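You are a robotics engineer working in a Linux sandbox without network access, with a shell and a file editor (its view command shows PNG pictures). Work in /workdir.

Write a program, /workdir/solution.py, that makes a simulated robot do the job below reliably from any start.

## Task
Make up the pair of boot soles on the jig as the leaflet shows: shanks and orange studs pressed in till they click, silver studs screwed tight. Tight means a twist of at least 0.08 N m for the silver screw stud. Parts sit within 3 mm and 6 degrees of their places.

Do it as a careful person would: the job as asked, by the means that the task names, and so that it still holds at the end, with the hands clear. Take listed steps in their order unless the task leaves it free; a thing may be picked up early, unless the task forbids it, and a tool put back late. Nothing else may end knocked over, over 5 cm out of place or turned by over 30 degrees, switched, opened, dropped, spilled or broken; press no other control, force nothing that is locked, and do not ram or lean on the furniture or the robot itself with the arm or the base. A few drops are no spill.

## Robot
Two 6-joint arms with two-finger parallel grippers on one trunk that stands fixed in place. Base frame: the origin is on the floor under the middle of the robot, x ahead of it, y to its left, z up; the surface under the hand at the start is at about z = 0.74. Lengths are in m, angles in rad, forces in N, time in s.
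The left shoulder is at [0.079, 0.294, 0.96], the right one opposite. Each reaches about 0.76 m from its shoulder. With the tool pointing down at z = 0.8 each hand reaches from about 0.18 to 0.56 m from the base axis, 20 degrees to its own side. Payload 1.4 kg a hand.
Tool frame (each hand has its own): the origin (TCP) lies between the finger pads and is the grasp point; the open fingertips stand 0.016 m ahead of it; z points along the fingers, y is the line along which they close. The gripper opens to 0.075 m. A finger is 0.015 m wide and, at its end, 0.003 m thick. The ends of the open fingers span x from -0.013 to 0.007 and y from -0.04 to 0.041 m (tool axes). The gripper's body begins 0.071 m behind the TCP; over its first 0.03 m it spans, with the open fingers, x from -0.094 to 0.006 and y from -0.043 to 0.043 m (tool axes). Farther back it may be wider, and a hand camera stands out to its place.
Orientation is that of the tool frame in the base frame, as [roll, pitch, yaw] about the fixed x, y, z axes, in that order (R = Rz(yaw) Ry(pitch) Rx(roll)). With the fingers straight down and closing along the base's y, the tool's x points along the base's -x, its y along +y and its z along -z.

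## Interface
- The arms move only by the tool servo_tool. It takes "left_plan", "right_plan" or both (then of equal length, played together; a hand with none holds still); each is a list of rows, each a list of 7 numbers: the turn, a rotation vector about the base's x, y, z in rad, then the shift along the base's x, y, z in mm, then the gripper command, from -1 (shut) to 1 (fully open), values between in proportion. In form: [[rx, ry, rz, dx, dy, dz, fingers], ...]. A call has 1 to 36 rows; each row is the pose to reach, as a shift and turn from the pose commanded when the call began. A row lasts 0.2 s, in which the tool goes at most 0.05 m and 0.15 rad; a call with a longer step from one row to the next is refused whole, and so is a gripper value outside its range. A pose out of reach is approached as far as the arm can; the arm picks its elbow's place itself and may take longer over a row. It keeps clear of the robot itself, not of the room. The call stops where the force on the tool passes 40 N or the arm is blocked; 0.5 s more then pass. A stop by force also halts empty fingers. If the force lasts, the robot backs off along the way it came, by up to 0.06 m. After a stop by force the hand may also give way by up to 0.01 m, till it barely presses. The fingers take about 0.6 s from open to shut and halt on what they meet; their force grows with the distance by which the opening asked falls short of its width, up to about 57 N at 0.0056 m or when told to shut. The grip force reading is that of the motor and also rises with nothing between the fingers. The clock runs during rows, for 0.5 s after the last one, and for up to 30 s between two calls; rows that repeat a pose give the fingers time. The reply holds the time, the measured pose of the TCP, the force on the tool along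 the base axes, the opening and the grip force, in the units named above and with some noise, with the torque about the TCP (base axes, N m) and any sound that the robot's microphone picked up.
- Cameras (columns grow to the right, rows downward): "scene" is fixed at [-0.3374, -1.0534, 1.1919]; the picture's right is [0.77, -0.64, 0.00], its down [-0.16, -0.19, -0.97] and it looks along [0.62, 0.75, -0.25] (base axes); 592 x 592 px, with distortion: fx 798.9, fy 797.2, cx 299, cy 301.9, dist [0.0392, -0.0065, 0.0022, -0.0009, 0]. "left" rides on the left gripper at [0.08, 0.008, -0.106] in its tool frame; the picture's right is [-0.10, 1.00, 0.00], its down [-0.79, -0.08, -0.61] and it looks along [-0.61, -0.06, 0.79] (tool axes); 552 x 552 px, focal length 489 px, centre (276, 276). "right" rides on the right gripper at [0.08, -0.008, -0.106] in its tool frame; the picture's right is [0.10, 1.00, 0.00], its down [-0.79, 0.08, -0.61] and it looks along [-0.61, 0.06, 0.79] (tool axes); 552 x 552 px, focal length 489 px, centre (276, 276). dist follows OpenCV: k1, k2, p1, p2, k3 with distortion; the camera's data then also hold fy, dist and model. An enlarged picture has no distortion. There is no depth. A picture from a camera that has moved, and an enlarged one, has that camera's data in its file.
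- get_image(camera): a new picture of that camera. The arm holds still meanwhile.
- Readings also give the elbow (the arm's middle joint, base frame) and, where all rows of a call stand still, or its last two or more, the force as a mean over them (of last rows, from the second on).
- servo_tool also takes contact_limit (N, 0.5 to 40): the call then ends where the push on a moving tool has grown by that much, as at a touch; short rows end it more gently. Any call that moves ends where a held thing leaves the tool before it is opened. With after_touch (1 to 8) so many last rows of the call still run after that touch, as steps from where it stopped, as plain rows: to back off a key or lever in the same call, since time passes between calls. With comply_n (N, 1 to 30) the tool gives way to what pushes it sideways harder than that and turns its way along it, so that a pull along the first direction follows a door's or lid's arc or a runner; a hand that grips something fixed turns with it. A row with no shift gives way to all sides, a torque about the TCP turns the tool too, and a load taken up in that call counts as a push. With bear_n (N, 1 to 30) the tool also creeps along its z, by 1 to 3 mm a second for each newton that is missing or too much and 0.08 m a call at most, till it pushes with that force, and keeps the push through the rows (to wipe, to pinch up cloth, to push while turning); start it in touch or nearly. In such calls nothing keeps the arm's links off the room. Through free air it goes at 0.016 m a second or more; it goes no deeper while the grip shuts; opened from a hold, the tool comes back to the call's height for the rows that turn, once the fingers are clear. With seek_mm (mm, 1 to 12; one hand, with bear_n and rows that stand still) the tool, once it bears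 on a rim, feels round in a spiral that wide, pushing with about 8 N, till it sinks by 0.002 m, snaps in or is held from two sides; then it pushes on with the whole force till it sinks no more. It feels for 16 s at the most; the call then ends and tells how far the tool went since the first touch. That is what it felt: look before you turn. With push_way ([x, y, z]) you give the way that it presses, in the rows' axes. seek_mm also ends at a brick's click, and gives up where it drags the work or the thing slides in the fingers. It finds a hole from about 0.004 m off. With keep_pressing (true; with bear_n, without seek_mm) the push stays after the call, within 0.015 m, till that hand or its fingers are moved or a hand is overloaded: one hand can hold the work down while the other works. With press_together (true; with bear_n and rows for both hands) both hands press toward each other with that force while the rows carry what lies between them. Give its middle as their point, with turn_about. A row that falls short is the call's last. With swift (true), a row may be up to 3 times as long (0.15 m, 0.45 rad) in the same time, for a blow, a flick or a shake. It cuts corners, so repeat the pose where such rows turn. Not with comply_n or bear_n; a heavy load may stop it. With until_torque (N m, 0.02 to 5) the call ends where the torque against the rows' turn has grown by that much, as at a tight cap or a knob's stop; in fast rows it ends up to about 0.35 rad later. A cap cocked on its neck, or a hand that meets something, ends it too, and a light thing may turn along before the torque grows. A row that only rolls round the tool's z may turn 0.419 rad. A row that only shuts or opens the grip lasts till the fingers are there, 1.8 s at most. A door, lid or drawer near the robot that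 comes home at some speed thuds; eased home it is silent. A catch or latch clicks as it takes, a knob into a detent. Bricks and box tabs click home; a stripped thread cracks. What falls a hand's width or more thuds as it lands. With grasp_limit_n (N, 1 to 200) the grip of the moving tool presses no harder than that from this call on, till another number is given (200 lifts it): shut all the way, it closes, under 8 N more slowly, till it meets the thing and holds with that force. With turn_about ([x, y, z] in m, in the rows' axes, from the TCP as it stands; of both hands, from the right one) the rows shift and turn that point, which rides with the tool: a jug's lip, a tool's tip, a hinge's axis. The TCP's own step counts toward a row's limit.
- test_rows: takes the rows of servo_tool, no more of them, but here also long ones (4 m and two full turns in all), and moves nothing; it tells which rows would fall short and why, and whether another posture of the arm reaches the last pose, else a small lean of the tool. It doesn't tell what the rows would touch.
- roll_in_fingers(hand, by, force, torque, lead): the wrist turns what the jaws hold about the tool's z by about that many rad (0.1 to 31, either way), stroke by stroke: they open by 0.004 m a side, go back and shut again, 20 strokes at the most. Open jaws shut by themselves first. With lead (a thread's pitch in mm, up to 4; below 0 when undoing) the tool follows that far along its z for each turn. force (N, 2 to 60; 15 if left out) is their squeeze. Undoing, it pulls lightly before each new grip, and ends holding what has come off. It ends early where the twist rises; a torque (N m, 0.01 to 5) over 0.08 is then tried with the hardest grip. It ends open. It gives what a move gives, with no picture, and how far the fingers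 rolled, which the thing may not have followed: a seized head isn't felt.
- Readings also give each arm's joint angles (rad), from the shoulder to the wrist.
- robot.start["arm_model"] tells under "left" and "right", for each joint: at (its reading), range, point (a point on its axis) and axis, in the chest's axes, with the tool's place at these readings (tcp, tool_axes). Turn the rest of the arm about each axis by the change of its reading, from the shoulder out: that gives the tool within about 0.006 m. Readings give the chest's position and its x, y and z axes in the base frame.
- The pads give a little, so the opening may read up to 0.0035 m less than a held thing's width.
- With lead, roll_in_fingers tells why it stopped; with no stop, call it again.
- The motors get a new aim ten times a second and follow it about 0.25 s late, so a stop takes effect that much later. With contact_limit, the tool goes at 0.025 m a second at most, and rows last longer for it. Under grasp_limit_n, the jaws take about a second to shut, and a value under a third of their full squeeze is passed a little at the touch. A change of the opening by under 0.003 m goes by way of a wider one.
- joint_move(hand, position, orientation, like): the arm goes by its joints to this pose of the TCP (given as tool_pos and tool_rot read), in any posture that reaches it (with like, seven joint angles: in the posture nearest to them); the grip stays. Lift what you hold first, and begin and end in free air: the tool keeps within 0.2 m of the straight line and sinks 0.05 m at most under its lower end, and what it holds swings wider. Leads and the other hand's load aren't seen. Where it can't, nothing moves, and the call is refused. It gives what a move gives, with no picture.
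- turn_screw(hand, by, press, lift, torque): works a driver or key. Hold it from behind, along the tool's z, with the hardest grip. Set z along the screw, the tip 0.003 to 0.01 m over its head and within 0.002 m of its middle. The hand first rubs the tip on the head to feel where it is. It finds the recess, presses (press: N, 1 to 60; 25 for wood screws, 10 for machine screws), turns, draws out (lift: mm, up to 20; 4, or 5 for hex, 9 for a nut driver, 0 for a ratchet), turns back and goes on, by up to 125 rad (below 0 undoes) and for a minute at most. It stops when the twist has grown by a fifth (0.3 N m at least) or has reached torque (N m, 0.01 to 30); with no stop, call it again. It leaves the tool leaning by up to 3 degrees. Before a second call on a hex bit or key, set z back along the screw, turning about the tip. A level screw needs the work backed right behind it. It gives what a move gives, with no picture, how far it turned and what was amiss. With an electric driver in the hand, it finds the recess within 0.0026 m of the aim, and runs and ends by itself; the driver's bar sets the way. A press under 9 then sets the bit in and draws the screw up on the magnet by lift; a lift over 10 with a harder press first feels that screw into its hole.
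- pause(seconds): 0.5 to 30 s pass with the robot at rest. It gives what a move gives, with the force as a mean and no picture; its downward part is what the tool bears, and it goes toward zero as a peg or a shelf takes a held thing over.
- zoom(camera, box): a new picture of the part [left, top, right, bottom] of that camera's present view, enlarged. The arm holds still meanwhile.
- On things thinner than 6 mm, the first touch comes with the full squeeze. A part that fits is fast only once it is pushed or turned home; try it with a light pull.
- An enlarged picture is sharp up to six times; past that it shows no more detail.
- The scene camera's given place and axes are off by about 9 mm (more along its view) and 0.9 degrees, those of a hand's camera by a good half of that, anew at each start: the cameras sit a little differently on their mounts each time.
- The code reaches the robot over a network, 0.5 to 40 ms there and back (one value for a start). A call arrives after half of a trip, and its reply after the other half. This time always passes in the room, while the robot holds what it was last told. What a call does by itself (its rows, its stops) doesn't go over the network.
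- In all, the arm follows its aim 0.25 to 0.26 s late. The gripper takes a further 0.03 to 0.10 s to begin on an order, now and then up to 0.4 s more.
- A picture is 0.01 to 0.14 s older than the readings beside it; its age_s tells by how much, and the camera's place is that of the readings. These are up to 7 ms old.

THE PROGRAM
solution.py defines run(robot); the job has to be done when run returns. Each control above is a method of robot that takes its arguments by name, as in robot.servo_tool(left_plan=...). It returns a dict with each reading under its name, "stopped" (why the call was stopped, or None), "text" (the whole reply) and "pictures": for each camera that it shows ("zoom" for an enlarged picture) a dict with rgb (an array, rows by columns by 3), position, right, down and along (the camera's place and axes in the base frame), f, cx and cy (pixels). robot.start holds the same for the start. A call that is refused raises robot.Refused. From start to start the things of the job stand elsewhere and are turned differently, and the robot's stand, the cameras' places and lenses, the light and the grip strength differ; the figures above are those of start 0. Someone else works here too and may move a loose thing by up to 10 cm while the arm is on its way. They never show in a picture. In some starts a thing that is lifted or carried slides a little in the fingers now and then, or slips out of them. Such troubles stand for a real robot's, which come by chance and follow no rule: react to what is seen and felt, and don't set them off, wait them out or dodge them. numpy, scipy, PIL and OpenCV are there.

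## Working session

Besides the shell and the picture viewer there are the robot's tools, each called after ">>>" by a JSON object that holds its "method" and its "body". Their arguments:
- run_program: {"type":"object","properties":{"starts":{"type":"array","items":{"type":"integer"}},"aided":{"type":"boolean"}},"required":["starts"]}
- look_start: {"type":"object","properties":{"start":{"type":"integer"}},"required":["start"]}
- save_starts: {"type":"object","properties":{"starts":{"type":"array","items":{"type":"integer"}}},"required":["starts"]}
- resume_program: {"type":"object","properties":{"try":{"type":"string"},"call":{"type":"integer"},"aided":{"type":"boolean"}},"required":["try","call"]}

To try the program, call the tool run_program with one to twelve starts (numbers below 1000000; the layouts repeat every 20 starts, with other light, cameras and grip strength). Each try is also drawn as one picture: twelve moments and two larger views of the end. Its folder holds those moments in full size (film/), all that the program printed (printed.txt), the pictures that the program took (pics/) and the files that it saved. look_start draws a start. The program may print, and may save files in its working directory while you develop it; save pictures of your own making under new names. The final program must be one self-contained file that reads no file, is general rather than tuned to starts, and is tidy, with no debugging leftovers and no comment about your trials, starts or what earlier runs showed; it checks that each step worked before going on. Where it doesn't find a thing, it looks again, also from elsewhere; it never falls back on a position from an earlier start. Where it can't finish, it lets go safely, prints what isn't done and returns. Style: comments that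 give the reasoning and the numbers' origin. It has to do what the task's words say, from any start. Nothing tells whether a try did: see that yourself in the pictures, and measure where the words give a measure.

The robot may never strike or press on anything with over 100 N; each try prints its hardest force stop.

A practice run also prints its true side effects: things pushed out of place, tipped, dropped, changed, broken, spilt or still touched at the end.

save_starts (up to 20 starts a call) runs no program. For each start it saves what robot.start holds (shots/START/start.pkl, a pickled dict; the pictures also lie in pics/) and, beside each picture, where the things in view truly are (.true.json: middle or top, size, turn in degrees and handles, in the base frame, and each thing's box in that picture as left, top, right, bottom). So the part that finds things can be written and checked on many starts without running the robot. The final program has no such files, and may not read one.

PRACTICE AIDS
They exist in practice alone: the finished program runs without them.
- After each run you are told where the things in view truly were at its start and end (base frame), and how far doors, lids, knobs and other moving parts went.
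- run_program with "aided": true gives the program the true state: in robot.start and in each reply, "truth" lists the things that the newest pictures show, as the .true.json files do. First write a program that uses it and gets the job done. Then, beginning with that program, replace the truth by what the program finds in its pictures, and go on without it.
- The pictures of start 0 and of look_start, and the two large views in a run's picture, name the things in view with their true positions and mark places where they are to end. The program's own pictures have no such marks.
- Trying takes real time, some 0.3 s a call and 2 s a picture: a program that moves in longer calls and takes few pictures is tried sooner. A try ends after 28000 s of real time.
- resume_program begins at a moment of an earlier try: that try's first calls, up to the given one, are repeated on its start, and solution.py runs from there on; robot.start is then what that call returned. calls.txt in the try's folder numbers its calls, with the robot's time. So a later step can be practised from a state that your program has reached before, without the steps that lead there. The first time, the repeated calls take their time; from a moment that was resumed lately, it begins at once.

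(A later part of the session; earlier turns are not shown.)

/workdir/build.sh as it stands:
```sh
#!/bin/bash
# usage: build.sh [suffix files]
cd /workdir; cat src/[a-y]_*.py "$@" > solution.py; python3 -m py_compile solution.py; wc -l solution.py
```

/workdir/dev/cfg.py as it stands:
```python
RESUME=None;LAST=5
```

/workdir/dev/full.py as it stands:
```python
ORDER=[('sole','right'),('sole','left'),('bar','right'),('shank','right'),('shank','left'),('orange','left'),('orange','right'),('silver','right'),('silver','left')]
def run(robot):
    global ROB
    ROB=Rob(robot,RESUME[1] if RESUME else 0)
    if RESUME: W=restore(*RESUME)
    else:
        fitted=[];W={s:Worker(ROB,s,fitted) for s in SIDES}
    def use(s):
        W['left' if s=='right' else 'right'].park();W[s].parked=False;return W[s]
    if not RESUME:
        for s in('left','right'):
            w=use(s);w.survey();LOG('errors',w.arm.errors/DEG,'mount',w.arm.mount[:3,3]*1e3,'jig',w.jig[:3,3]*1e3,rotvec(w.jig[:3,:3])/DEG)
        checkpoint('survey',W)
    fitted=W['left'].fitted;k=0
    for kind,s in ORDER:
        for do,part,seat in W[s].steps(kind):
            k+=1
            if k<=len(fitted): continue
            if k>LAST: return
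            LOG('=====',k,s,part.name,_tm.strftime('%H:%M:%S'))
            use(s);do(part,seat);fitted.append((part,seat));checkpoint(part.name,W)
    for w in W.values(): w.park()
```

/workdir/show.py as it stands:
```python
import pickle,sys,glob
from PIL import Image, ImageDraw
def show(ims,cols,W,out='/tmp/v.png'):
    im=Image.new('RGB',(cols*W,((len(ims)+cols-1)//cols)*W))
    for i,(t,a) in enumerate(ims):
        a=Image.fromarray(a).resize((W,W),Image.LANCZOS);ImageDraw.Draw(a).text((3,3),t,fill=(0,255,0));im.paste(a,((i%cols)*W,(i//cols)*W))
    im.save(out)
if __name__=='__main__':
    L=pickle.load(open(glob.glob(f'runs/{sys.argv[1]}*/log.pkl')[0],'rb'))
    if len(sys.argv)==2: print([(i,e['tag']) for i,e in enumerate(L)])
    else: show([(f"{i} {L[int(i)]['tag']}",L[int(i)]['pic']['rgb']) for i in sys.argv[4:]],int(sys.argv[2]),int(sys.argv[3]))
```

```bash
cd /workdir && cat src/c_vision.py
```

```text
# ---------------------------------------------------------------- pictures

class View:
    """One picture, the camera's pose as the arm believes it, and what hides the scene in it."""

    def __init__(self, picture, camera):
        self.picture, self.rgb = picture, np.asarray(picture["rgb"])
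        self.f = picture["f"]
        self.centre = np.array([picture["cx"], picture["cy"]], float)
        self.camera = camera
        self.hidden = np.zeros(self.rgb.shape[:2], np.uint8)
        self.channels = {}

    def channel(self, name):
        """Ratios of colours, as logarithms: they change little with the light."""
        if name not in self.channels:
            colour = np.log(self.rgb.astype(np.float32) + 12)
            r, g, b = colour.transpose(2, 0, 1)
            self.channels[name] = np.ascontiguousarray({
                "blue": b - r, "orange": r - g, "yellow": g - b, "grey": b - g, "red": r, "deep": b,
                "dark": -np.maximum(r, b), "ink": -(r + g + b) / 3, "colour": colour}[name])
        return self.channels[name]

    def project(self, T, P):
        Q = at(inv(self.camera) @ T, P)
        return Q[..., :2] / np.maximum(Q[..., 2:], 5 * MM) * self.f + self.centre

    def sample(self, image, uv, outside=np.nan):
        m = (uv - 0.5).astype(np.float32).reshape(len(uv), -1, 2)
        values = cv2.remap(image, m, None, cv2.INTER_LINEAR, borderValue=(outside,) * 3)
        return values.reshape(uv.shape[:-1] + image.shape[2:])

    def sees(self, uv):
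        return self.sample(self.hidden, uv, 255) == 0

    def hide(self, T, P, convex=True, margin=3):
        """Marks the pixels that a body covers."""
        uv = np.round(self.project(T, P)).astype(np.int32)
        uv = cv2.convexHull(uv) if convex else uv
        cv2.fillPoly(self.hidden, [uv], 255)
        cv2.polylines(self.hidden, [uv], True, 255, 2 * margin + 1)

    def ground(self, uv, z):
        """Where a pixel's ray meets the level z."""
        ray = self.camera[:3, :3] @ np.r_[(np.asarray(uv) - self.centre) / self.f, 1]
        return self.camera[:3, 3] + ray * (z - self.camera[2, 3]) / min(ray[2], -1e-3)

    def plan(self, image, z, area, cell):
        """An image laid out on the level z as seen from above; nan where it is not seen."""
        x, y = np.meshgrid(np.arange(*area[0], cell), np.arange(*area[1], cell))
        uv = self.project(np.eye(4), np.stack([x, y, np.full(x.shape, z)], -1))
        return np.where(self.sees(uv), self.sample(image, uv), np.nan)


class Marks:
    """Points on a thing's contours, with the contour's direction D at each.

    Kind "edge": the channel is higher on the left of D, seen from the camera; kind "line": it is
    higher on a stripe `width` wide; kind "step": the colour changes in any way. Less contrast than `least` does not count."""

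    def __init__(self, P, D, channel, kind, least, width=0.0):
        self.P, self.D, self.channel, self.kind, self.least, self.width = P, D, channel, kind, least, width

    def placed(self, T):
        return Marks(at(T, self.P), self.D @ T[:3, :3].T, self.channel, self.kind, self.least, self.width)

    def only(self, keep):
        return Marks(self.P[keep], self.D[keep], self.channel, self.kind, self.least, self.width)

    def beside(self, view, T, body):
        """Those marks that lie outside a convex body's silhouette."""
        hull = cv2.convexHull(view.project(T, body).astype(np.float32))
        return self.only(np.array([cv2.pointPolygonTest(hull, (float(u), float(v)), True) < -1
                                   for u, v in view.project(T, self.P)], bool))

    def lay(self, view, T):
        """The points in sight, their pixels, and the contour's outward normals there."""
        uv = view.project(T, self.P)
        t = view.project(T, self.P + self.D * 0.1 * MM) - uv
        n = np.c_[-t[:, 1], t[:, 0]] / np.maximum(norm(t, axis=1), 1e-9)[:, None]
        ok = view.sees(uv) if len(uv) else np.zeros(0, bool)
        return self.P[ok], uv[ok], n[ok]

    def contrast(self, view, uv, n, blur):
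        """How well the picture shows this kind of contour at these pixels."""
        key = (self.channel, blur)
        if key not in view.channels:
            view.channels[key] = cv2.GaussianBlur(view.channel(self.channel), (0, 0), blur)
        image = view.channels[key]
        gap = 2.5 * blur + self.width * view.f / 0.4 if self.kind == "line" else 1.5 * blur
        inner, outer = view.sample(image, uv - gap * n), view.sample(image, uv + gap * n)
        c = inner - outer
        if self.kind == "line":
            c = view.sample(image, uv) - (inner + outer) / 2 - abs(c) / 4
        elif self.kind == "step":
            c = norm(c, axis=-1)
        return np.nan_to_num(c) / self.least * view.sees(uv)

    def trace(self, view, uv, n, reach):
        """Along each normal, the offset in pixels of the best contour, and whether there is one."""
        s = np.arange(-reach - 0.5, reach + 0.6, 0.5)
        c = self.contrast(view, uv[:, None] + n[:, None] * s[:, None], n[:, None], 0.8)
        peak = (c[:, 1:-1] >= c[:, :-2]) & (c[:, 1:-1] > c[:, 2:])
        i = 1 + np.argmax(peak * c[:, 1:-1] * (1 - 0.5 * (s[1:-1] / reach) ** 2), 1)
        rows = np.arange(len(c))
        a, b, d = c[rows, i - 1], c[rows, i], c[rows, i + 1]
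        offset = s[i] + 0.25 * (a - d) / np.minimum(a - 2 * b + d, -1e-6)
        return offset, (b > 1) & peak[rows, i - 1]


class Fit:
    """A thing's pose from its contours in a view, held near a guess.

    `marks(view, T)` lists the contours; `slack` is how far the guess may be off, as three shifts
    along and three turns about the thing's own axes through `pivot`. Afterwards T is the pose,
    share the part of the contour in sight that was met, and doubt the spread that remains."""

    def __init__(self, view, marks, guess, slack, pivot=(0, 0, 0), search=14):
        self.view, self.marks, self.guess = view, marks, guess
        self.slack, self.pivot = np.asarray(slack, float), np.asarray(pivot, float)
        self.x = np.zeros(6)
        self.share, self.count, self.doubt = 0.0, 0, self.slack
        if search > 4:
            self.slide(search)
        for reach in [r for r in (16, 11, 7) if r < search * 0.6] + [5, 3.5, 2.5, 2]:
            self.refine(reach)
        self.T = self.moved(self.x)

    def moved(self, x):
        return self.guess @ pose(x[:3]) @ about(self.pivot, x[3:])

    def laid(self):
        T = self.moved(self.x)
        found = [(m, *m.lay(self.view, T)) for m in self.marks(self.view, T)]
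        return [f for f in found if len(f[1])]

    def slide(self, search):
        """Slides the whole pattern over the picture first, so that no contour takes its neighbour's place."""
        laid = self.laid()
        if not laid:
            return
        step = max(1.0, search / 12)
        g = np.arange(-12, 13) * step
        shifts = np.stack(np.meshgrid(g, g), -1).reshape(-1, 2)
        score = sum(np.clip(m.contrast(self.view, uv[:, None] + shifts, n[:, None], step), 0, 2).sum(0)
                    for m, _, uv, n in laid)
        best = shifts[np.argmax(score * (1 - 0.15 * (norm(shifts, axis=1) / search) ** 2))]
        P, uv, n = (np.vstack([f[k] for f in laid]) for k in (1, 2, 3))
        self.solve(P, uv + best, n, 3 * step)

    def refine(self, reach):
        laid = self.laid()
        if not laid:
            return
        traced = [m.trace(self.view, uv, n, reach) for m, _, uv, n in laid]
        P, uv, n = (np.vstack([f[k] for f in laid]) for k in (1, 2, 3))
        offset, ok = (np.concatenate([t[k] for t in traced]) for k in (0, 1))
        miss = self.solve(P[ok], (uv + n * offset[:, None])[ok], n[ok], reach / 3.5)
        self.count = int((abs(miss) < 1.2).sum())
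        self.share = self.count / len(P)

    def solve(self, P, uv, n, scale):
        """Gauss-Newton steps in which a point counts the less the farther it is off."""
        def misses(x):
            return ((self.view.project(self.moved(x), P) - uv) * n).sum(1)
        for _ in range(5):
            r = misses(self.x)
            J = np.stack([(misses(self.x + d) - r) / 1e-6 for d in np.eye(6) * 1e-6], 1)
            w = 1 / (1 + (r / scale) ** 2) / (2 * scale) ** 2
            H = J.T @ (J * w[:, None]) + np.diag(self.slack ** -2.0)
            self.x = self.x - np.linalg.solve(H, J.T @ (w * r) + self.x / self.slack ** 2)
        self.doubt = np.sqrt(np.diag(inv(H)))
        return misses(self.x)


def slack(shift, lift, lean, turn):
    """Room for a fit: level and upright shifts in mm, lean and turn in degrees."""
    return [shift * MM, shift * MM, lift * MM, lean * DEG, lean * DEG, turn * DEG]


def rim(view, T, body, channel, least, kind="edge", step=2.5):
    """Marks on the silhouette of a convex body, `step` pixels apart."""
    uv = view.project(T, body).astype(np.float32)
    order = cv2.convexHull(uv, clockwise=True, returnPoints=False)[:, 0]
    run = np.r_[0, np.cumsum(norm(np.roll(uv[order], -1, 0) - uv[order], axis=1))]
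    s = np.arange(step / 2, run[-1], max(step, run[-1] / 250))
    i = np.searchsorted(run, s) - 1
    a, d = body[order[i]], body[np.roll(order, -1)[i]] - body[order[i]]
    return Marks(a + d * ((s - run[i]) / np.diff(run)[i])[:, None], d / norm(d, axis=1)[:, None],
                 channel, kind, least)


def rounds(centres, radius, step):
    parts = [along(circle(radius, c[2], 96, c), step) for c in centres]
    return np.vstack([p[0] for p in parts]), np.vstack([p[1] for p in parts])


def sole_marks(side):
    """The painted rings, the holes' mouths and the top face's edge."""
    studs = on_sole(side, ORANGE_HOLES + SILVER_HOLES)
    rings = Marks(*rounds(studs, RING_RADIUS, 1.5 * MM), "red", "line", 0.1, 1 * MM)
    mouths = [rounds(on_sole(side, PIN_HOLES), 3.9 * MM, 1.5 * MM), rounds(studs, 3.1 * MM, 1.5 * MM),
              rounds(on_sole(side, SHANK_HOLES), 2.8 * MM, 1.5 * MM)]
    holes = Marks(np.vstack([m[0] for m in mouths]), -np.vstack([m[1] for m in mouths]), "deep", "edge", 0.2)
    P, D = along(sole_outline(side), 3 * MM)

    def marks(view, T):
        # Where the side wall shows, the edge is a step to darker blue; elsewhere to another colour.
        wall = (np.cross(D, UP) * (at(inv(T), view.camera[:3, 3]) - P)).sum(1) > 0
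        return [rings, holes, Marks(P[wall], D[wall], "deep", "edge", 0.12),
                Marks(P[~wall], D[~wall], "blue", "edge", 0.25)]
    return marks


def silver_marks(view, T):
    """The steel mirrors what is round it, so any change of colour counts: on the hexagon's
    edges that face the camera, and on the cone's outline."""
    eye = at(inv(T), view.camera[:3, 3])
    P, D = along(HEXAGON, 0.8 * MM)
    foot = Marks(P, D, "colour", "step", 0.12)
    facing = (np.cross(D, UP) * (eye - P)).sum(1) > 0
    shoulder = foot.placed(pose(UP * HEXAGON_HEIGHT))
    return [foot.only(facing), shoulder.only(facing), shoulder.only(~facing).beside(view, T, SILVER_CONE),
            rim(view, T, SILVER_CONE, "colour", 0.12, "step")]


def pegged_marks(body, channel, least, pegs=()):
    """The outline of a body and of the pegs that show under it."""
    def marks(view, T):
        found = [rim(view, T, body, channel, least)]
        for x in pegs:
            peg = PEG + [x, 0, 0]
            found[0] = found[0].beside(view, T, peg)
            found.append(rim(view, T, peg, channel, least).beside(view, T, body))
        return found
    return marks


def bar_marks(view, T):
    P, D = rounds([(x, 0, BAR_BODY[:, 2].max()) for x in (-PIN_Y, PIN_Y)], 3.9 * MM, 1 * MM)
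    return [rim(view, T, BAR_BODY, "yellow", 0.15), Marks(P, -D, "red", "edge", 0.15)]


def print_marks(side):
    """The outline of a sole, printed on the jig."""
    return Marks(*along(sole_outline(side), 3 * MM), "ink", "line", 0.025, 0.5 * MM).placed(
        pose([0, SIDES[side] * PIN_Y, 0]))


def finger_points(opening, sign):
    return (FINGER + [0, opening / 2, 0]) * [1, sign, 1]


def finger_marks(opening):
    parts = []
    for sign in (1, -1):
        F = finger_points(opening, sign)
        for a, b, n in zip(F, F[1:], (14, 14, 4, 8, 16)):
            t = np.linspace(0.3, 0.6, n) if n == 4 else np.linspace(0.1, 0.85, n)
            parts.append((a + t[:, None] * (b - a), np.tile(sign * (b - a) / norm(b - a), (n, 1))))
    return Marks(np.vstack([p[0] for p in parts]), np.vstack([p[1] for p in parts]), "dark", "edge", 0.15)


def hide_gripper(view, T, opening, margin=3):
    for sign in (1, -1):
        F = finger_points(opening, sign)
        root = np.array([[8 * MM, sign * (opening / 2 + 30 * MM), -66 * MM], [8 * MM, sign * opening / 2, -66 * MM],
                         [-75 * MM, sign * (opening / 2 + 2 * MM), -66 * MM]])
        pad = F[3] - UP * 27 * MM
        view.hide(T, np.vstack([F[1:5], pad, F[4] + (F[5] - F[4]) * 0.48]), margin=margin)
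        view.hide(T, np.vstack([F[:2], pad, F[4] + (F[5] - F[4]) * 0.48, root]), margin=margin)
    view.hide(T, np.array([[x, y, z] for x, z in ((6, -54), (20, -85)) for y in (-90, 90)]) * MM)


def best_places(plan, area, cell, template, yaws):
    """Matches a drawn pattern to a plan at each yaw; gives (score, x, y, yaw), the best first.

    `template(draw)` paints the pattern through draw(points), which gives their cells."""
    found = []
    for yaw in yaws:
        R, size = rot(UP * yaw), int(0.2 / cell)
        image = np.zeros((2 * size + 1,) * 2, np.float32)
        template(image, lambda P: np.round((P @ R.T)[:, :2] / cell + size).astype(np.int32))
        _, score, _, (i, j) = cv2.minMaxLoc(cv2.filter2D(np.nan_to_num(plan).astype(np.float32), -1, image,
                                                         borderType=cv2.BORDER_CONSTANT))
        found.append((score / image.clip(0).sum(), area[0][0] + i * cell, area[1][0] + j * cell, yaw))
    return sorted(found, reverse=True)


def find_shape(view, mask, outline, z, area, yaws):
    """Where a level outline best covers a colour mask and leaves its surroundings free."""
    cell = 2 * MM

    def template(image, draw):
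        cv2.polylines(image, [draw(outline)], True, -0.7, 9)
        cv2.fillPoly(image, [draw(outline)], 1)
    plan = view.plan(mask.astype(np.float32) * 2 - 1, z, area, cell)
    score, x, y, yaw = best_places(plan, area, cell, template, yaws)[0]
    return score, flat(x, y, z, yaw)


def find_jig(view, area):
    """Looks for the two printed outlines on a grey ground; the jig faces the robot, give or take."""
    cell = 2 * MM
    ink = cv2.morphologyEx(view.channel("ink"), cv2.MORPH_TOPHAT, np.ones((5, 5)))
    grey = cv2.erode((abs(view.channel("blue") + 0.1) < 0.35).astype(np.uint8), np.ones((7, 7)))
    plan = view.plan(cv2.GaussianBlur(np.clip(ink - 0.03, 0, 0.12) * grey, (0, 0), 3), JIG_Z, area, cell)

    def template(image, draw):
        cv2.polylines(image, [draw(at(sole_seat(s), sole_outline(s))) for s in SIDES], True, 1, 2)
    return [flat(x, y, JIG_Z, yaw) for _, x, y, yaw in
            best_places(plan, area, cell, template, np.arange(-30, 31, 2) * DEG)[:3]]


def find_bodies(view, mask, body, z, yaws=(0.0,)):
    """Poses, on the level z, at which a convex body's silhouette covers a blob of the mask."""
    mask = cv2.morphologyEx((mask & (view.hidden == 0)).astype(np.uint8), cv2.MORPH_OPEN, np.ones((3, 3)))
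    count, labels, stats, centres = cv2.connectedComponentsWithStats(mask)
    found = []
    for k in np.flatnonzero(stats[1:, cv2.CC_STAT_AREA] > 60) + 1:
        x, y, _ = view.ground(centres[k] + 0.5, z + body[:, 2].max() / 2)
        blob, best = labels == k, (0, None)
        for yaw in yaws:
            drawn = np.zeros_like(mask)
            uv = view.project(flat(x, y, z, yaw), body) - 0.5
            cv2.fillPoly(drawn, [cv2.convexHull(np.round(uv).astype(np.int32))], 1)
            drawn = (drawn > 0) & (view.hidden == 0)
            best = max(best, ((drawn & blob).sum() / (drawn | blob).sum(), flat(x, y, z, yaw)), key=lambda b: b[0])
        if best[0] > 0.5:
            found.append(best[1])
    return found




def good(fit, count, share=0.6):
    return fit.count >= count and fit.share >= share


class Part:
    """A kind of loose part: its shape and looks, and how the fingers may take it.

    It is gripped across its x axis, at `waist`, where it is `width` wide, and looks the same again
    after a turn by `period`. `pins` lists where it meets what it is put on, as (point, height over
    its seat at which they meet). A part that stands free may be gripped askew by one of `skews`,
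    since the closing fingers turn it; one that stands in holes by fingers that lean by `rolls`."""

    waist, middle = np.eye(4), np.zeros(3)
    skews = rolls = (0,)
    least_tilt = 25

    def __init__(self, name, body, width, period, mask, marks, carried=None, **more):
        self.name, self.body, self.width, self.period = name, body, width * MM, period * DEG
        self.mask, self.marks, self.carried = mask, marks, carried or marks
        self.pins = [(np.zeros(3), PEG_LENGTH)]
        self.__dict__.update(more)

    def hide(self, view, T):
        view.hide(T, self.body)

    def find(self, view):
        guesses = find_bodies(view, self.mask(view), self.body, BOARD_Z, np.arange(0, self.period, 6 * DEG))
        fits = [Fit(view, self.marks, T, slack(4, 0.5, 0.1, 5), search=8) for T in guesses]
        return [fit.T for fit in fits if good(fit, 20, 0.5)]


class Sole(Part):
    """Gripped at its waist, whose sides are parallel but run 3 degrees askew."""

    def __init__(self, side):
        self.outline, self.side = sole_outline(side), side
        super().__init__(
            side + " sole", np.vstack([self.outline, self.outline - UP * SOLE_THICK]), 51, 360,
            lambda view: view.channel("blue") > 0.35, sole_marks(side), middle=MIDDLE, skews=(0, 10, 20),
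            waist=pose(on_sole(side, (34, -3.8)) - UP * SOLE_THICK, rot(UP * SIDES[side] * 3 * DEG)),
            pins=list(zip(on_sole(side, PIN_HOLES), (HEEL_PIN, TOE_PIN))), least_tilt=28)

    def hide(self, view, T):
        for z in (0, -SOLE_THICK / 2, -SOLE_THICK):
            view.hide(T, self.outline + UP * z, convex=False)

    def sight(self, view):
        _, T = find_shape(view, self.mask(view), self.outline, BOARD_Z + SOLE_THICK, BENCH, np.arange(-90, 90, 4) * DEG)
        fit = Fit(view, self.marks, T, slack(15, 12, 4, 4), MIDDLE, 28)
        return fit if good(fit, 300, 0.7) else None

    def find(self, view):
        fit = self.sight(view)
        return [fit.T] if fit else []


def above_ground(view, channel):
    """A channel less its middle value in the picture, which is the wood's."""
    return view.channel(channel) - np.median(view.channel(channel)[view.hidden == 0])


# The masks' limits lie about halfway between the wood and the part.
SOLES = {side: Sole(side) for side in SIDES}
BAR = Part("clamp bar", BAR_BODY, 18, 180, lambda v: (v.channel("yellow") > 0.75) & (v.channel("orange") < 0.5),
           bar_marks, skews=range(0, 55, 3),
           pins=[(np.array([x, 0, 0]), HEEL_PIN - SOLE_THICK) for x in (-PIN_Y, PIN_Y)])
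SHANK = Part("shank", SHANK_BODY, 14, 180, lambda v: above_ground(v, "dark") > 0.7,
             pegged_marks(SHANK_BODY, "dark", 0.2), pegged_marks(SHANK_BODY, "dark", 0.2, (-20 * MM, 20 * MM)),
             rolls=range(0, 18, 2), pins=[(np.array([x * MM, 0, 0]), PEG_LENGTH) for x in (-20, 20)])
ORANGE = Part("orange stud", ORANGE_BODY, 15, 6, lambda v: v.channel("orange") > 0.55,
              pegged_marks(ORANGE_BODY, "orange", 0.12), pegged_marks(ORANGE_BODY, "orange", 0.12, (0,)))
# The TCP lies 44 mm beside the wrist's axis and 185 mm below its middle. Leaning by 13 degrees
# puts the wrist right over the stud, so that it does the screwing nearly alone.
SILVER = Part("silver stud", SILVER_BODY, 15, 60,
              lambda v: (above_ground(v, "grey") > 0.07) & (above_ground(v, "dark") < 0.9), silver_marks, least_tilt=13)
```

```bash
cd /workdir && cat dev/harness.py dev/lib.py sl.sh mont.py
```

```text
# ======================= development harness =======================
import pickle as _pk, os as _os, time as _tm, sys as _sys, traceback as _tb
np.set_printoptions(precision=1,suppress=True,linewidth=220,formatter={'float':lambda x:'%.1f'%x})
_F=open('dev.txt','w',buffering=1)
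def LOG(*a): print(*a,file=_F)
def mmdeg(g): return np.r_[g[:3]*1e3,g[3:]/DEG]
class Rob:
    def __init__(s,r,n=0): s.r=r;s.n=n;s.pics=0;s.start=r.start;s.Refused=r.Refused;s.truth=r.start.get('truth')
    def __getattr__(s,k):
        f=getattr(s.r,k)
        def g(**kw):
            s.n+=1;t0=_tm.time();out=f(**kw)
            if 'truth' in out: s.truth=out['truth']
            if 'pictures' in out and out['pictures']: s.pics+=1
            fr=_sys._getframe(1);st=[]
            while fr and len(st)<4:
                if fr.f_code.co_name[0] not in '_<' and fr.f_code.co_name not in('play','see'): st.append(fr.f_code.co_name)
                fr=fr.f_back
            h='left' if 'left_plan' in kw or kw.get('hand')=='left' or kw.get('camera')=='left' else 'right'
            opt={a:b for a,b in kw.items() if not a.endswith('_plan')}
            if k in('get_image','zoom'): LOG(f'#{s.n} pic {s.pics} {h}',st[1:3],'%.1fs'%(_tm.time()-t0));return out
            known=('mean force','stops so far','_tool_','_ft_','_grip','_joint a','_elbow','chest','truth','text','pictures','time_s','stopped','joints allow')
            extra={a:b for a,b in out.items() if not any(x in a for x in known)}
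            rows=kw.get(h+'_plan')
            LOG(f'#{s.n} t={out.get("time_s")} {k if k!="servo_tool" else ""} {h}',"<".join(st[1:]),opt or '',(len(rows),np.array(rows[-1][3:6])) if rows else '','->',np.array(out[h+'_tool_pos'])*1e3,'F',out[h+'_ft_force'],'M',out[h+'_ft_torque'],'w',out[h+'_grip_width'],out[h+'_gripper_force'],out['stopped'] or '',extra or '','%.1fs'%(_tm.time()-t0))
            odd=[l for l in out['text'].split('\n') if not any(l.startswith(p) for p in('left_','right_','time_s','chest','left joints','right joints','truth'))]
            if odd: LOG('   TEXT',odd)
            return out
        return g
ROB=None
_fit0=Fit.__init__;_ov={}
def _fit(self,view,marks,guess,*a,**k):
    _fit0(self,view,marks,guess,*a,**k)
    who=_sys._getframe(1).f_code.co_name
    if who=='find_mount': LOG('   mount',round(self.share,2),mmdeg(self.x));return
    LOG('   fit',who,'share %.2f n %d'%(self.share,self.count),'x',mmdeg(self.x),'doubt',mmdeg(self.doubt),'T',self.T[:3,3]*1e3,rotvec(self.T[:3,:3])/DEG)
    if _ov.get('n')!=ROB.pics: _ov.update(n=ROB.pics,A=cv2.resize(view.rgb,None,fx=2,fy=2,interpolation=cv2.INTER_CUBIC))
    A=_ov['A']
    for m,P,uv,n in self.laid():
        off,ok=m.trace(view,uv,n,2)
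        for u,o,kk in zip(uv,off,ok): cv2.circle(A,(int(u[0]*2),int(u[1]*2)),0,(0,255,0) if kk and abs(o)<1.2 else (255,0,255),2)
    cv2.imwrite('o%03d.jpg'%ROB.pics,A[...,::-1],[1,85])
Fit.__init__=_fit
_look0=Arm.look
def _look(self,*a,**k):
    v=_look0(self,*a,**k)
    _pk.dump(dict(pic=v.picture,camera=v.camera,T=self.T,q=self.q,opening=self.opening,side=self.side,truth=ROB.truth),open('v%03d.pkl'%ROB.pics,'wb'))
    return v
Arm.look=_look
_PARTS={p.name:p for p in [BAR,SHANK,ORANGE,SILVER,*SOLES.values()]}
def checkpoint(name,W):
    class P(_pk.Pickler):
        def persistent_id(s,o): return 'rob' if o is ROB else o.name if isinstance(o,Part) else None
    st={k:({a:b for a,b in vars(w).items() if a not in('arm',)},{a:b for a,b in vars(w.arm).items() if a not in('joints','reply')},vars(w.arm.joints)) for k,w in W.items()}
    P(open(f'ck_{ROB.n}.pkl','wb')).dump(st);LOG('CHECKPOINT',name,ROB.n)
def restore(run,n):
    import glob
    class U(_pk.Unpickler):
        def persistent_load(s,i): return ROB if i=='rob' else _PARTS[i]
    out={}
    for k,(w,a,j) in U(open(glob.glob(f'/workdir/runs/{run}*/ck_{n}.pkl')[0],'rb')).load().items():
        W=Worker.__new__(Worker);W.__dict__.update(w)
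        W.arm=Arm.__new__(Arm);W.arm.__dict__.update(a);W.arm.joints=Joints.__new__(Joints);W.arm.joints.__dict__.update(j);out[k]=W
    return out
_miss0=Worker.misses
def _miss(self,seat):
    m=_miss0(self,seat);R=rot(UP*self.arm.bearing(seat));LOG('   MISS',self.part.name,(m@R*1e3).round(1).tolist(),'lean',rotvec(self.carried()[:3,:3]@seat[:3,:3].T)/DEG,'held',self.held[:3,3]*1e3,'tilt %.1f'%(180-lean_of(self.arm.T)/DEG));return m
Worker.misses=_miss
_creep0=Arm.creep
def _creep(self,*stops,**k):
    w=gap(self.T,stops[-1]);R=rot(UP*self.bearing(self.T));_creep0(self,*stops,**k);e=gap(stops[-1],self.T)
    LOG('   CREEP',_sys._getframe(1).f_code.co_name,'way',w[:3]@R*1e3,w[3:]/DEG,'off',e[:3]@R*1e3,e[3:]/DEG)
Arm.creep=_creep
_send0=Arm.send;_MV=open('moves.pkl','wb')
def _send(self,poses,**k):
    q0=self.q;c0=self.joints.solve(self.sent,self.q,False)
    out=_send0(self,poses,**k)
    prev=[T for T in poses if not np.allclose(T,poses[-1])]
    c=self.joints.solve(self.sent,self.q,False)
    _pk.dump(dict(n=ROB.n,side=self.side,q0=q0,c0=c0,q=self.q,c=c,cprev=self.joints.solve(prev[-1],self.q,False) if prev else c0,who=[_sys._getframe(i).f_code.co_name for i in(1,2)],rows=len(poses),opening=self.opening,out=out),_MV);_MV.flush()
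    return out
Arm.send=_send
def zoomat(side,box): return ROB.zoom(camera=side,box=[int(b) for b in box])
import glob,pickle,sys,json
sys.path.append('/workdir')
for _f in sorted(glob.glob('/workdir/src/[a-y]_*.py')): exec(compile(open(_f).read(),_f,'exec'))
from show import show
np.set_printoptions(precision=3,suppress=True,linewidth=200)
def log(n): return pickle.load(open(glob.glob(f'/workdir/runs/{n}*/log.pkl')[0],'rb'))
def shot(s): return pickle.load(open(f'/workdir/shots/{s}/start.pkl','rb'))
def camT(p):
    u,_,vt=np.linalg.svd(np.array([p['right'],p['down'],p['along']]).T);return pose(p['position'],u@vt)
def rd(r,h): return pose(r[h+'_tool_pos'],Rotation.from_euler('xyz',r[h+'_tool_rot']).as_matrix())
def overlay(fit,A=None):
    v=fit.view
    if A is None: A=v.rgb.copy();A[v.hidden>0]=A[v.hidden>0]*0.7+np.array([0,40,0])
    for m,P,uv,n in fit.laid():
        off,ok=m.trace(v,uv,n,2)
        for u,o,k in zip(uv,off,ok): cv2.circle(A,(int(u[0]),int(u[1])),0,(0,255,0) if k and abs(o)<1.2 else (255,0,255),2)
    return A
def lv(run,n):
    d=pickle.load(open(glob.glob(f'/workdir/runs/{run}*/v%03d.pkl'%n)[0],'rb'));v=View(d['pic'],d['camera']);hide_gripper(v,d['T'],d['opening']);v.d=d;return v
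def mmdeg(g): return np.r_[g[:3]*1e3,g[3:]/DEG]
def tile(ims,cols,W=None,out='/tmp/v.png'):
    ims=[cv2.resize(a,(W,W),interpolation=cv2.INTER_CUBIC) if W else a for a in ims];ims+=[ims[0]*0]*(-len(ims)%cols)
    cv2.imwrite(out,np.vstack([np.hstack(ims[i:i+cols]) for i in range(0,len(ims),cols)])[...,::-1])
def closeup(fit,half=50,k=5,P=None):
    v=fit.view;c=v.project(fit.T,np.zeros((1,3)) if P is None else P)[0];x,y=int(c[0])-half,int(c[1])-half
    A=cv2.warpAffine(v.rgb,np.array([[k,0,-x*k+(k-1)/2],[0,k,-y*k+(k-1)/2]],float),(2*half*k,)*2,flags=cv2.INTER_CUBIC)
    for m,P,uv,n in fit.laid():
        off,ok=m.trace(v,uv,n,2)
        for u,o,kk in zip(uv,off,ok): cv2.circle(A,(int((u[0]-x)*k),int((u[1]-y)*k)),1,(0,255,0) if kk and abs(o)<1.2 else (255,0,255),-1)
    return A
#!/bin/bash
# show the dev log of the newest (or given) run
R=$(ls -d /workdir/runs/${1}* | tail -1); date; echo $R; sed "s/'\(left\|right\)_mean force': \[[^]]*\],\? \?//g; s/{}//; s/<<module>//; s/array//g" $R/dev.txt | cut -c1-${2:-260}
import sys
from PIL import Image, ImageDraw
def mont(files,out,cols=3,W=552):
    rows=(len(files)+cols-1)//cols
    im=Image.new('RGB',(cols*W,rows*W))
    for i,f in enumerate(files):
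        a=Image.open(f).convert('RGB').resize((W,W),Image.LANCZOS)
        ImageDraw.Draw(a).text((3,3),f.split('/')[-1][:-4],fill=(0,255,0))
        im.paste(a,((i%cols)*W,(i//cols)*W))
    im.save(out)
if __name__=='__main__':
    mont(sys.argv[3:],'/tmp/v.png',int(sys.argv[1]),int(sys.argv[2]))
```

```bash
cd /workdir && ./build.sh dev/harness.py dev/cfg.py dev/full.py
```

```text
1252 solution.py
```

>>> {"method": "run_program", "body": {"starts": [0,1]}}

```text
start 0: the program crashed; ended at 216 s after 120 calls; force stops 0; side effects: sole shank right is still touched; picture: runs/019_start0/film.png
truly, at the start (base frame, m): left boot sole middle [0.575, 0.362, 0.757], turned -92.0 degrees; right boot sole middle [0.552, -0.437, 0.757], turned -84.0 degrees; yellow clamp bar middle [0.645, -0.313, 0.758], turned -86.0 degrees; black shank middle [0.616, 0.234, 0.754], turned 0.0 degrees; orange stud middle [0.521, 0.209, 0.756], turned -90.0 degrees; orange stud middle [0.52, 0.259, 0.756], turned -90.0 degrees; orange stud middle [0.566, 0.209, 0.756], turned -90.0 degrees; orange stud middle [0.565, 0.259, 0.756], turned -90.0 degrees; silver screw stud middle [0.476, 0.208, 0.757], turned -90.0 degrees; silver screw stud middle [0.475, 0.258, 0.757], turned -90.0 degrees; black shank middle [0.584, -0.306, 0.754], turned 4.0 degrees; orange stud middle [0.488, -0.288, 0.756], turned -86.0 degrees; orange stud middle [0.491, -0.337, 0.756], turned -86.0 degrees; orange stud middle [0.533, -0.285, 0.756], turned -86.0 degrees; orange stud middle [0.536, -0.335, 0.756], turned -86.0 degrees; silver screw stud middle [0.443, -0.29, 0.757], turned -86.0 degrees
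truly, at the end (base frame, m): left boot sole middle [0.568, 0.068, 0.756], turned -90.0 degrees; right boot sole middle [0.567, -0.039, 0.756], turned -90.0 degrees; yellow clamp bar middle [0.511, 0.015, 0.766], turned 90.0 degrees; black shank middle [0.616, 0.234, 0.754], turned 0.0 degrees; orange stud middle [0.521, 0.209, 0.756], turned -90.0 degrees; orange stud middle [0.52, 0.259, 0.756], turned -90.0 degrees; orange stud middle [0.566, 0.209, 0.756], turned -90.0 degrees; orange stud middle [0.565, 0.259, 0.756], turned -90.0 degrees; silver screw stud middle [0.476, 0.208, 0.757], turned -90.0 degrees; silver screw stud middle [0.475, 0.258, 0.757], turned -90.0 degrees; black shank middle [0.557, -0.041, 0.769], turned 89.0 degrees; orange stud middle [0.488, -0.287, 0.756], turned -86.0 degrees; orange stud middle [0.491, -0.337, 0.756], turned -86.0 degrees; orange stud middle [0.533, -0.285, 0.756], turned -86.0 degrees; orange stud middle [0.536, -0.335, 0.756], turned -86.0 degrees; silver screw stud middle [0.443, -0.29, 0.757], turned -86.0 degrees
Traceback (most recent call last):
  File "solution.py", line 1251, in run
    use(s);do(part,seat);fitted.append((part,seat));checkpoint(part.name,W)
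           ~~^^^^^^^^^^^
  File "solution.py", line 1103, in press_in
    raise Trouble(f"the {part.name} did not click")
<run_path>.Trouble: the shank did not click

start 1: the program crashed; ended at 79 s after 40 calls; force stops 0; side effects: none; picture: runs/019_start1/film.png
truly, at the start (base frame, m): left boot sole middle [0.567, 0.364, 0.757], turned -86.0 degrees; right boot sole middle [0.543, -0.435, 0.757], turned -88.0 degrees; yellow clamp bar middle [0.643, -0.317, 0.758], turned -90.0 degrees; black shank middle [0.62, 0.24, 0.754], turned 6.0 degrees; orange stud middle [0.527, 0.206, 0.756], turned -84.0 degrees; orange stud middle [0.523, 0.256, 0.756], turned -84.0 degrees; orange stud middle [0.572, 0.211, 0.756], turned -84.0 degrees; orange stud middle [0.567, 0.26, 0.756], turned -84.0 degrees; silver screw stud middle [0.483, 0.202, 0.757], turned -84.0 degrees; silver screw stud middle [0.478, 0.251, 0.757], turned -84.0 degrees; black shank middle [0.583, -0.307, 0.754], turned 0.0 degrees; orange stud middle [0.488, -0.282, 0.756], turned -90.0 degrees; orange stud middle [0.488, -0.332, 0.756], turned -90.0 degrees; orange stud middle [0.533, -0.282, 0.756], turned -90.0 degrees; orange stud middle [0.533, -0.332, 0.756], turned -90.0 degrees; silver screw stud middle [0.443, -0.282, 0.757], turned -90.0 degrees
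truly, at the end (base frame, m): left boot sole middle [0.567, 0.364, 0.757], turned -86.0 degrees; right boot sole middle [0.543, -0.435, 0.757], turned -88.0 degrees; yellow clamp bar middle [0.643, -0.317, 0.758], turned -90.0 degrees; black shank middle [0.62, 0.24, 0.754], turned 6.0 degrees; orange stud middle [0.527, 0.206, 0.756], turned -84.0 degrees; orange stud middle [0.523, 0.256, 0.756], turned -84.0 degrees; orange stud middle [0.572, 0.211, 0.756], turned -84.0 degrees; orange stud middle [0.567, 0.26, 0.756], turned -84.0 degrees; silver screw stud middle [0.483, 0.202, 0.757], turned -84.0 degrees; silver screw stud middle [0.478, 0.251, 0.757], turned -84.0 degrees; black shank middle [0.583, -0.307, 0.754], turned 0.0 degrees; orange stud middle [0.488, -0.282, 0.756], turned -90.0 degrees; orange stud middle [0.488, -0.332, 0.756], turned -90.0 degrees; orange stud middle [0.533, -0.282, 0.756], turned -90.0 degrees; orange stud middle [0.533, -0.332, 0.756], turned -90.0 degrees; silver screw stud middle [0.443, -0.282, 0.757], turned -90.0 degrees
Traceback (most recent call last):
  File "solution.py", line 1242, in run
    w=use(s);w.survey();LOG('errors',w.arm.errors/DEG,'mount',w.arm.mount[:3,3]*1e3,'jig',w.jig[:3,3]*1e3,rotvec(w.jig[:3,:3])/DEG)
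             ~~~~~~~~^^
  File "solution.py", line 908, in survey
    keep("jig", JIG_Z, self.search("jig", self.spot_jig, (0.41, s * 0.04)))
                       ~~~~~~~~~~~^^^^^^^^^^^^^^^^^^^^^^^^^^^^^^^^^^^^^^^^
  File "solution.py", line 868, in search
    self.arm.go(hand_pose(np.array([x, y, TABLE_Z + 0.16]), 0, 15 * DEG * (x > 0.5)))
    ~~~~~~~~~~~^^^^^^^^^^^^^^^^^^^^^^^^^^^^^^^^^^^^^^^^^^^^^^^^^^^^^^^^^^^^^^^^^^^^^^
  File "solution.py", line 775, in go
    self.play(poses[1:] + self.line(poses[-1], self.aim(T), 7 * MM))
    ~~~~~~~~~^^^^^^^^^^^^^^^^^^^^^^^^^^^^^^^^^^^^^^^^^^^^^^^^^^^^^^^
  File "solution.py", line 735, in play
    raise Trouble(f"the {self.side} arm was stopped: {stopped}")
<run_path>.Trouble: the left arm was stopped: stopped in row 5 (left hand): the arm was blocked; the commanded pose is now the measured one
```

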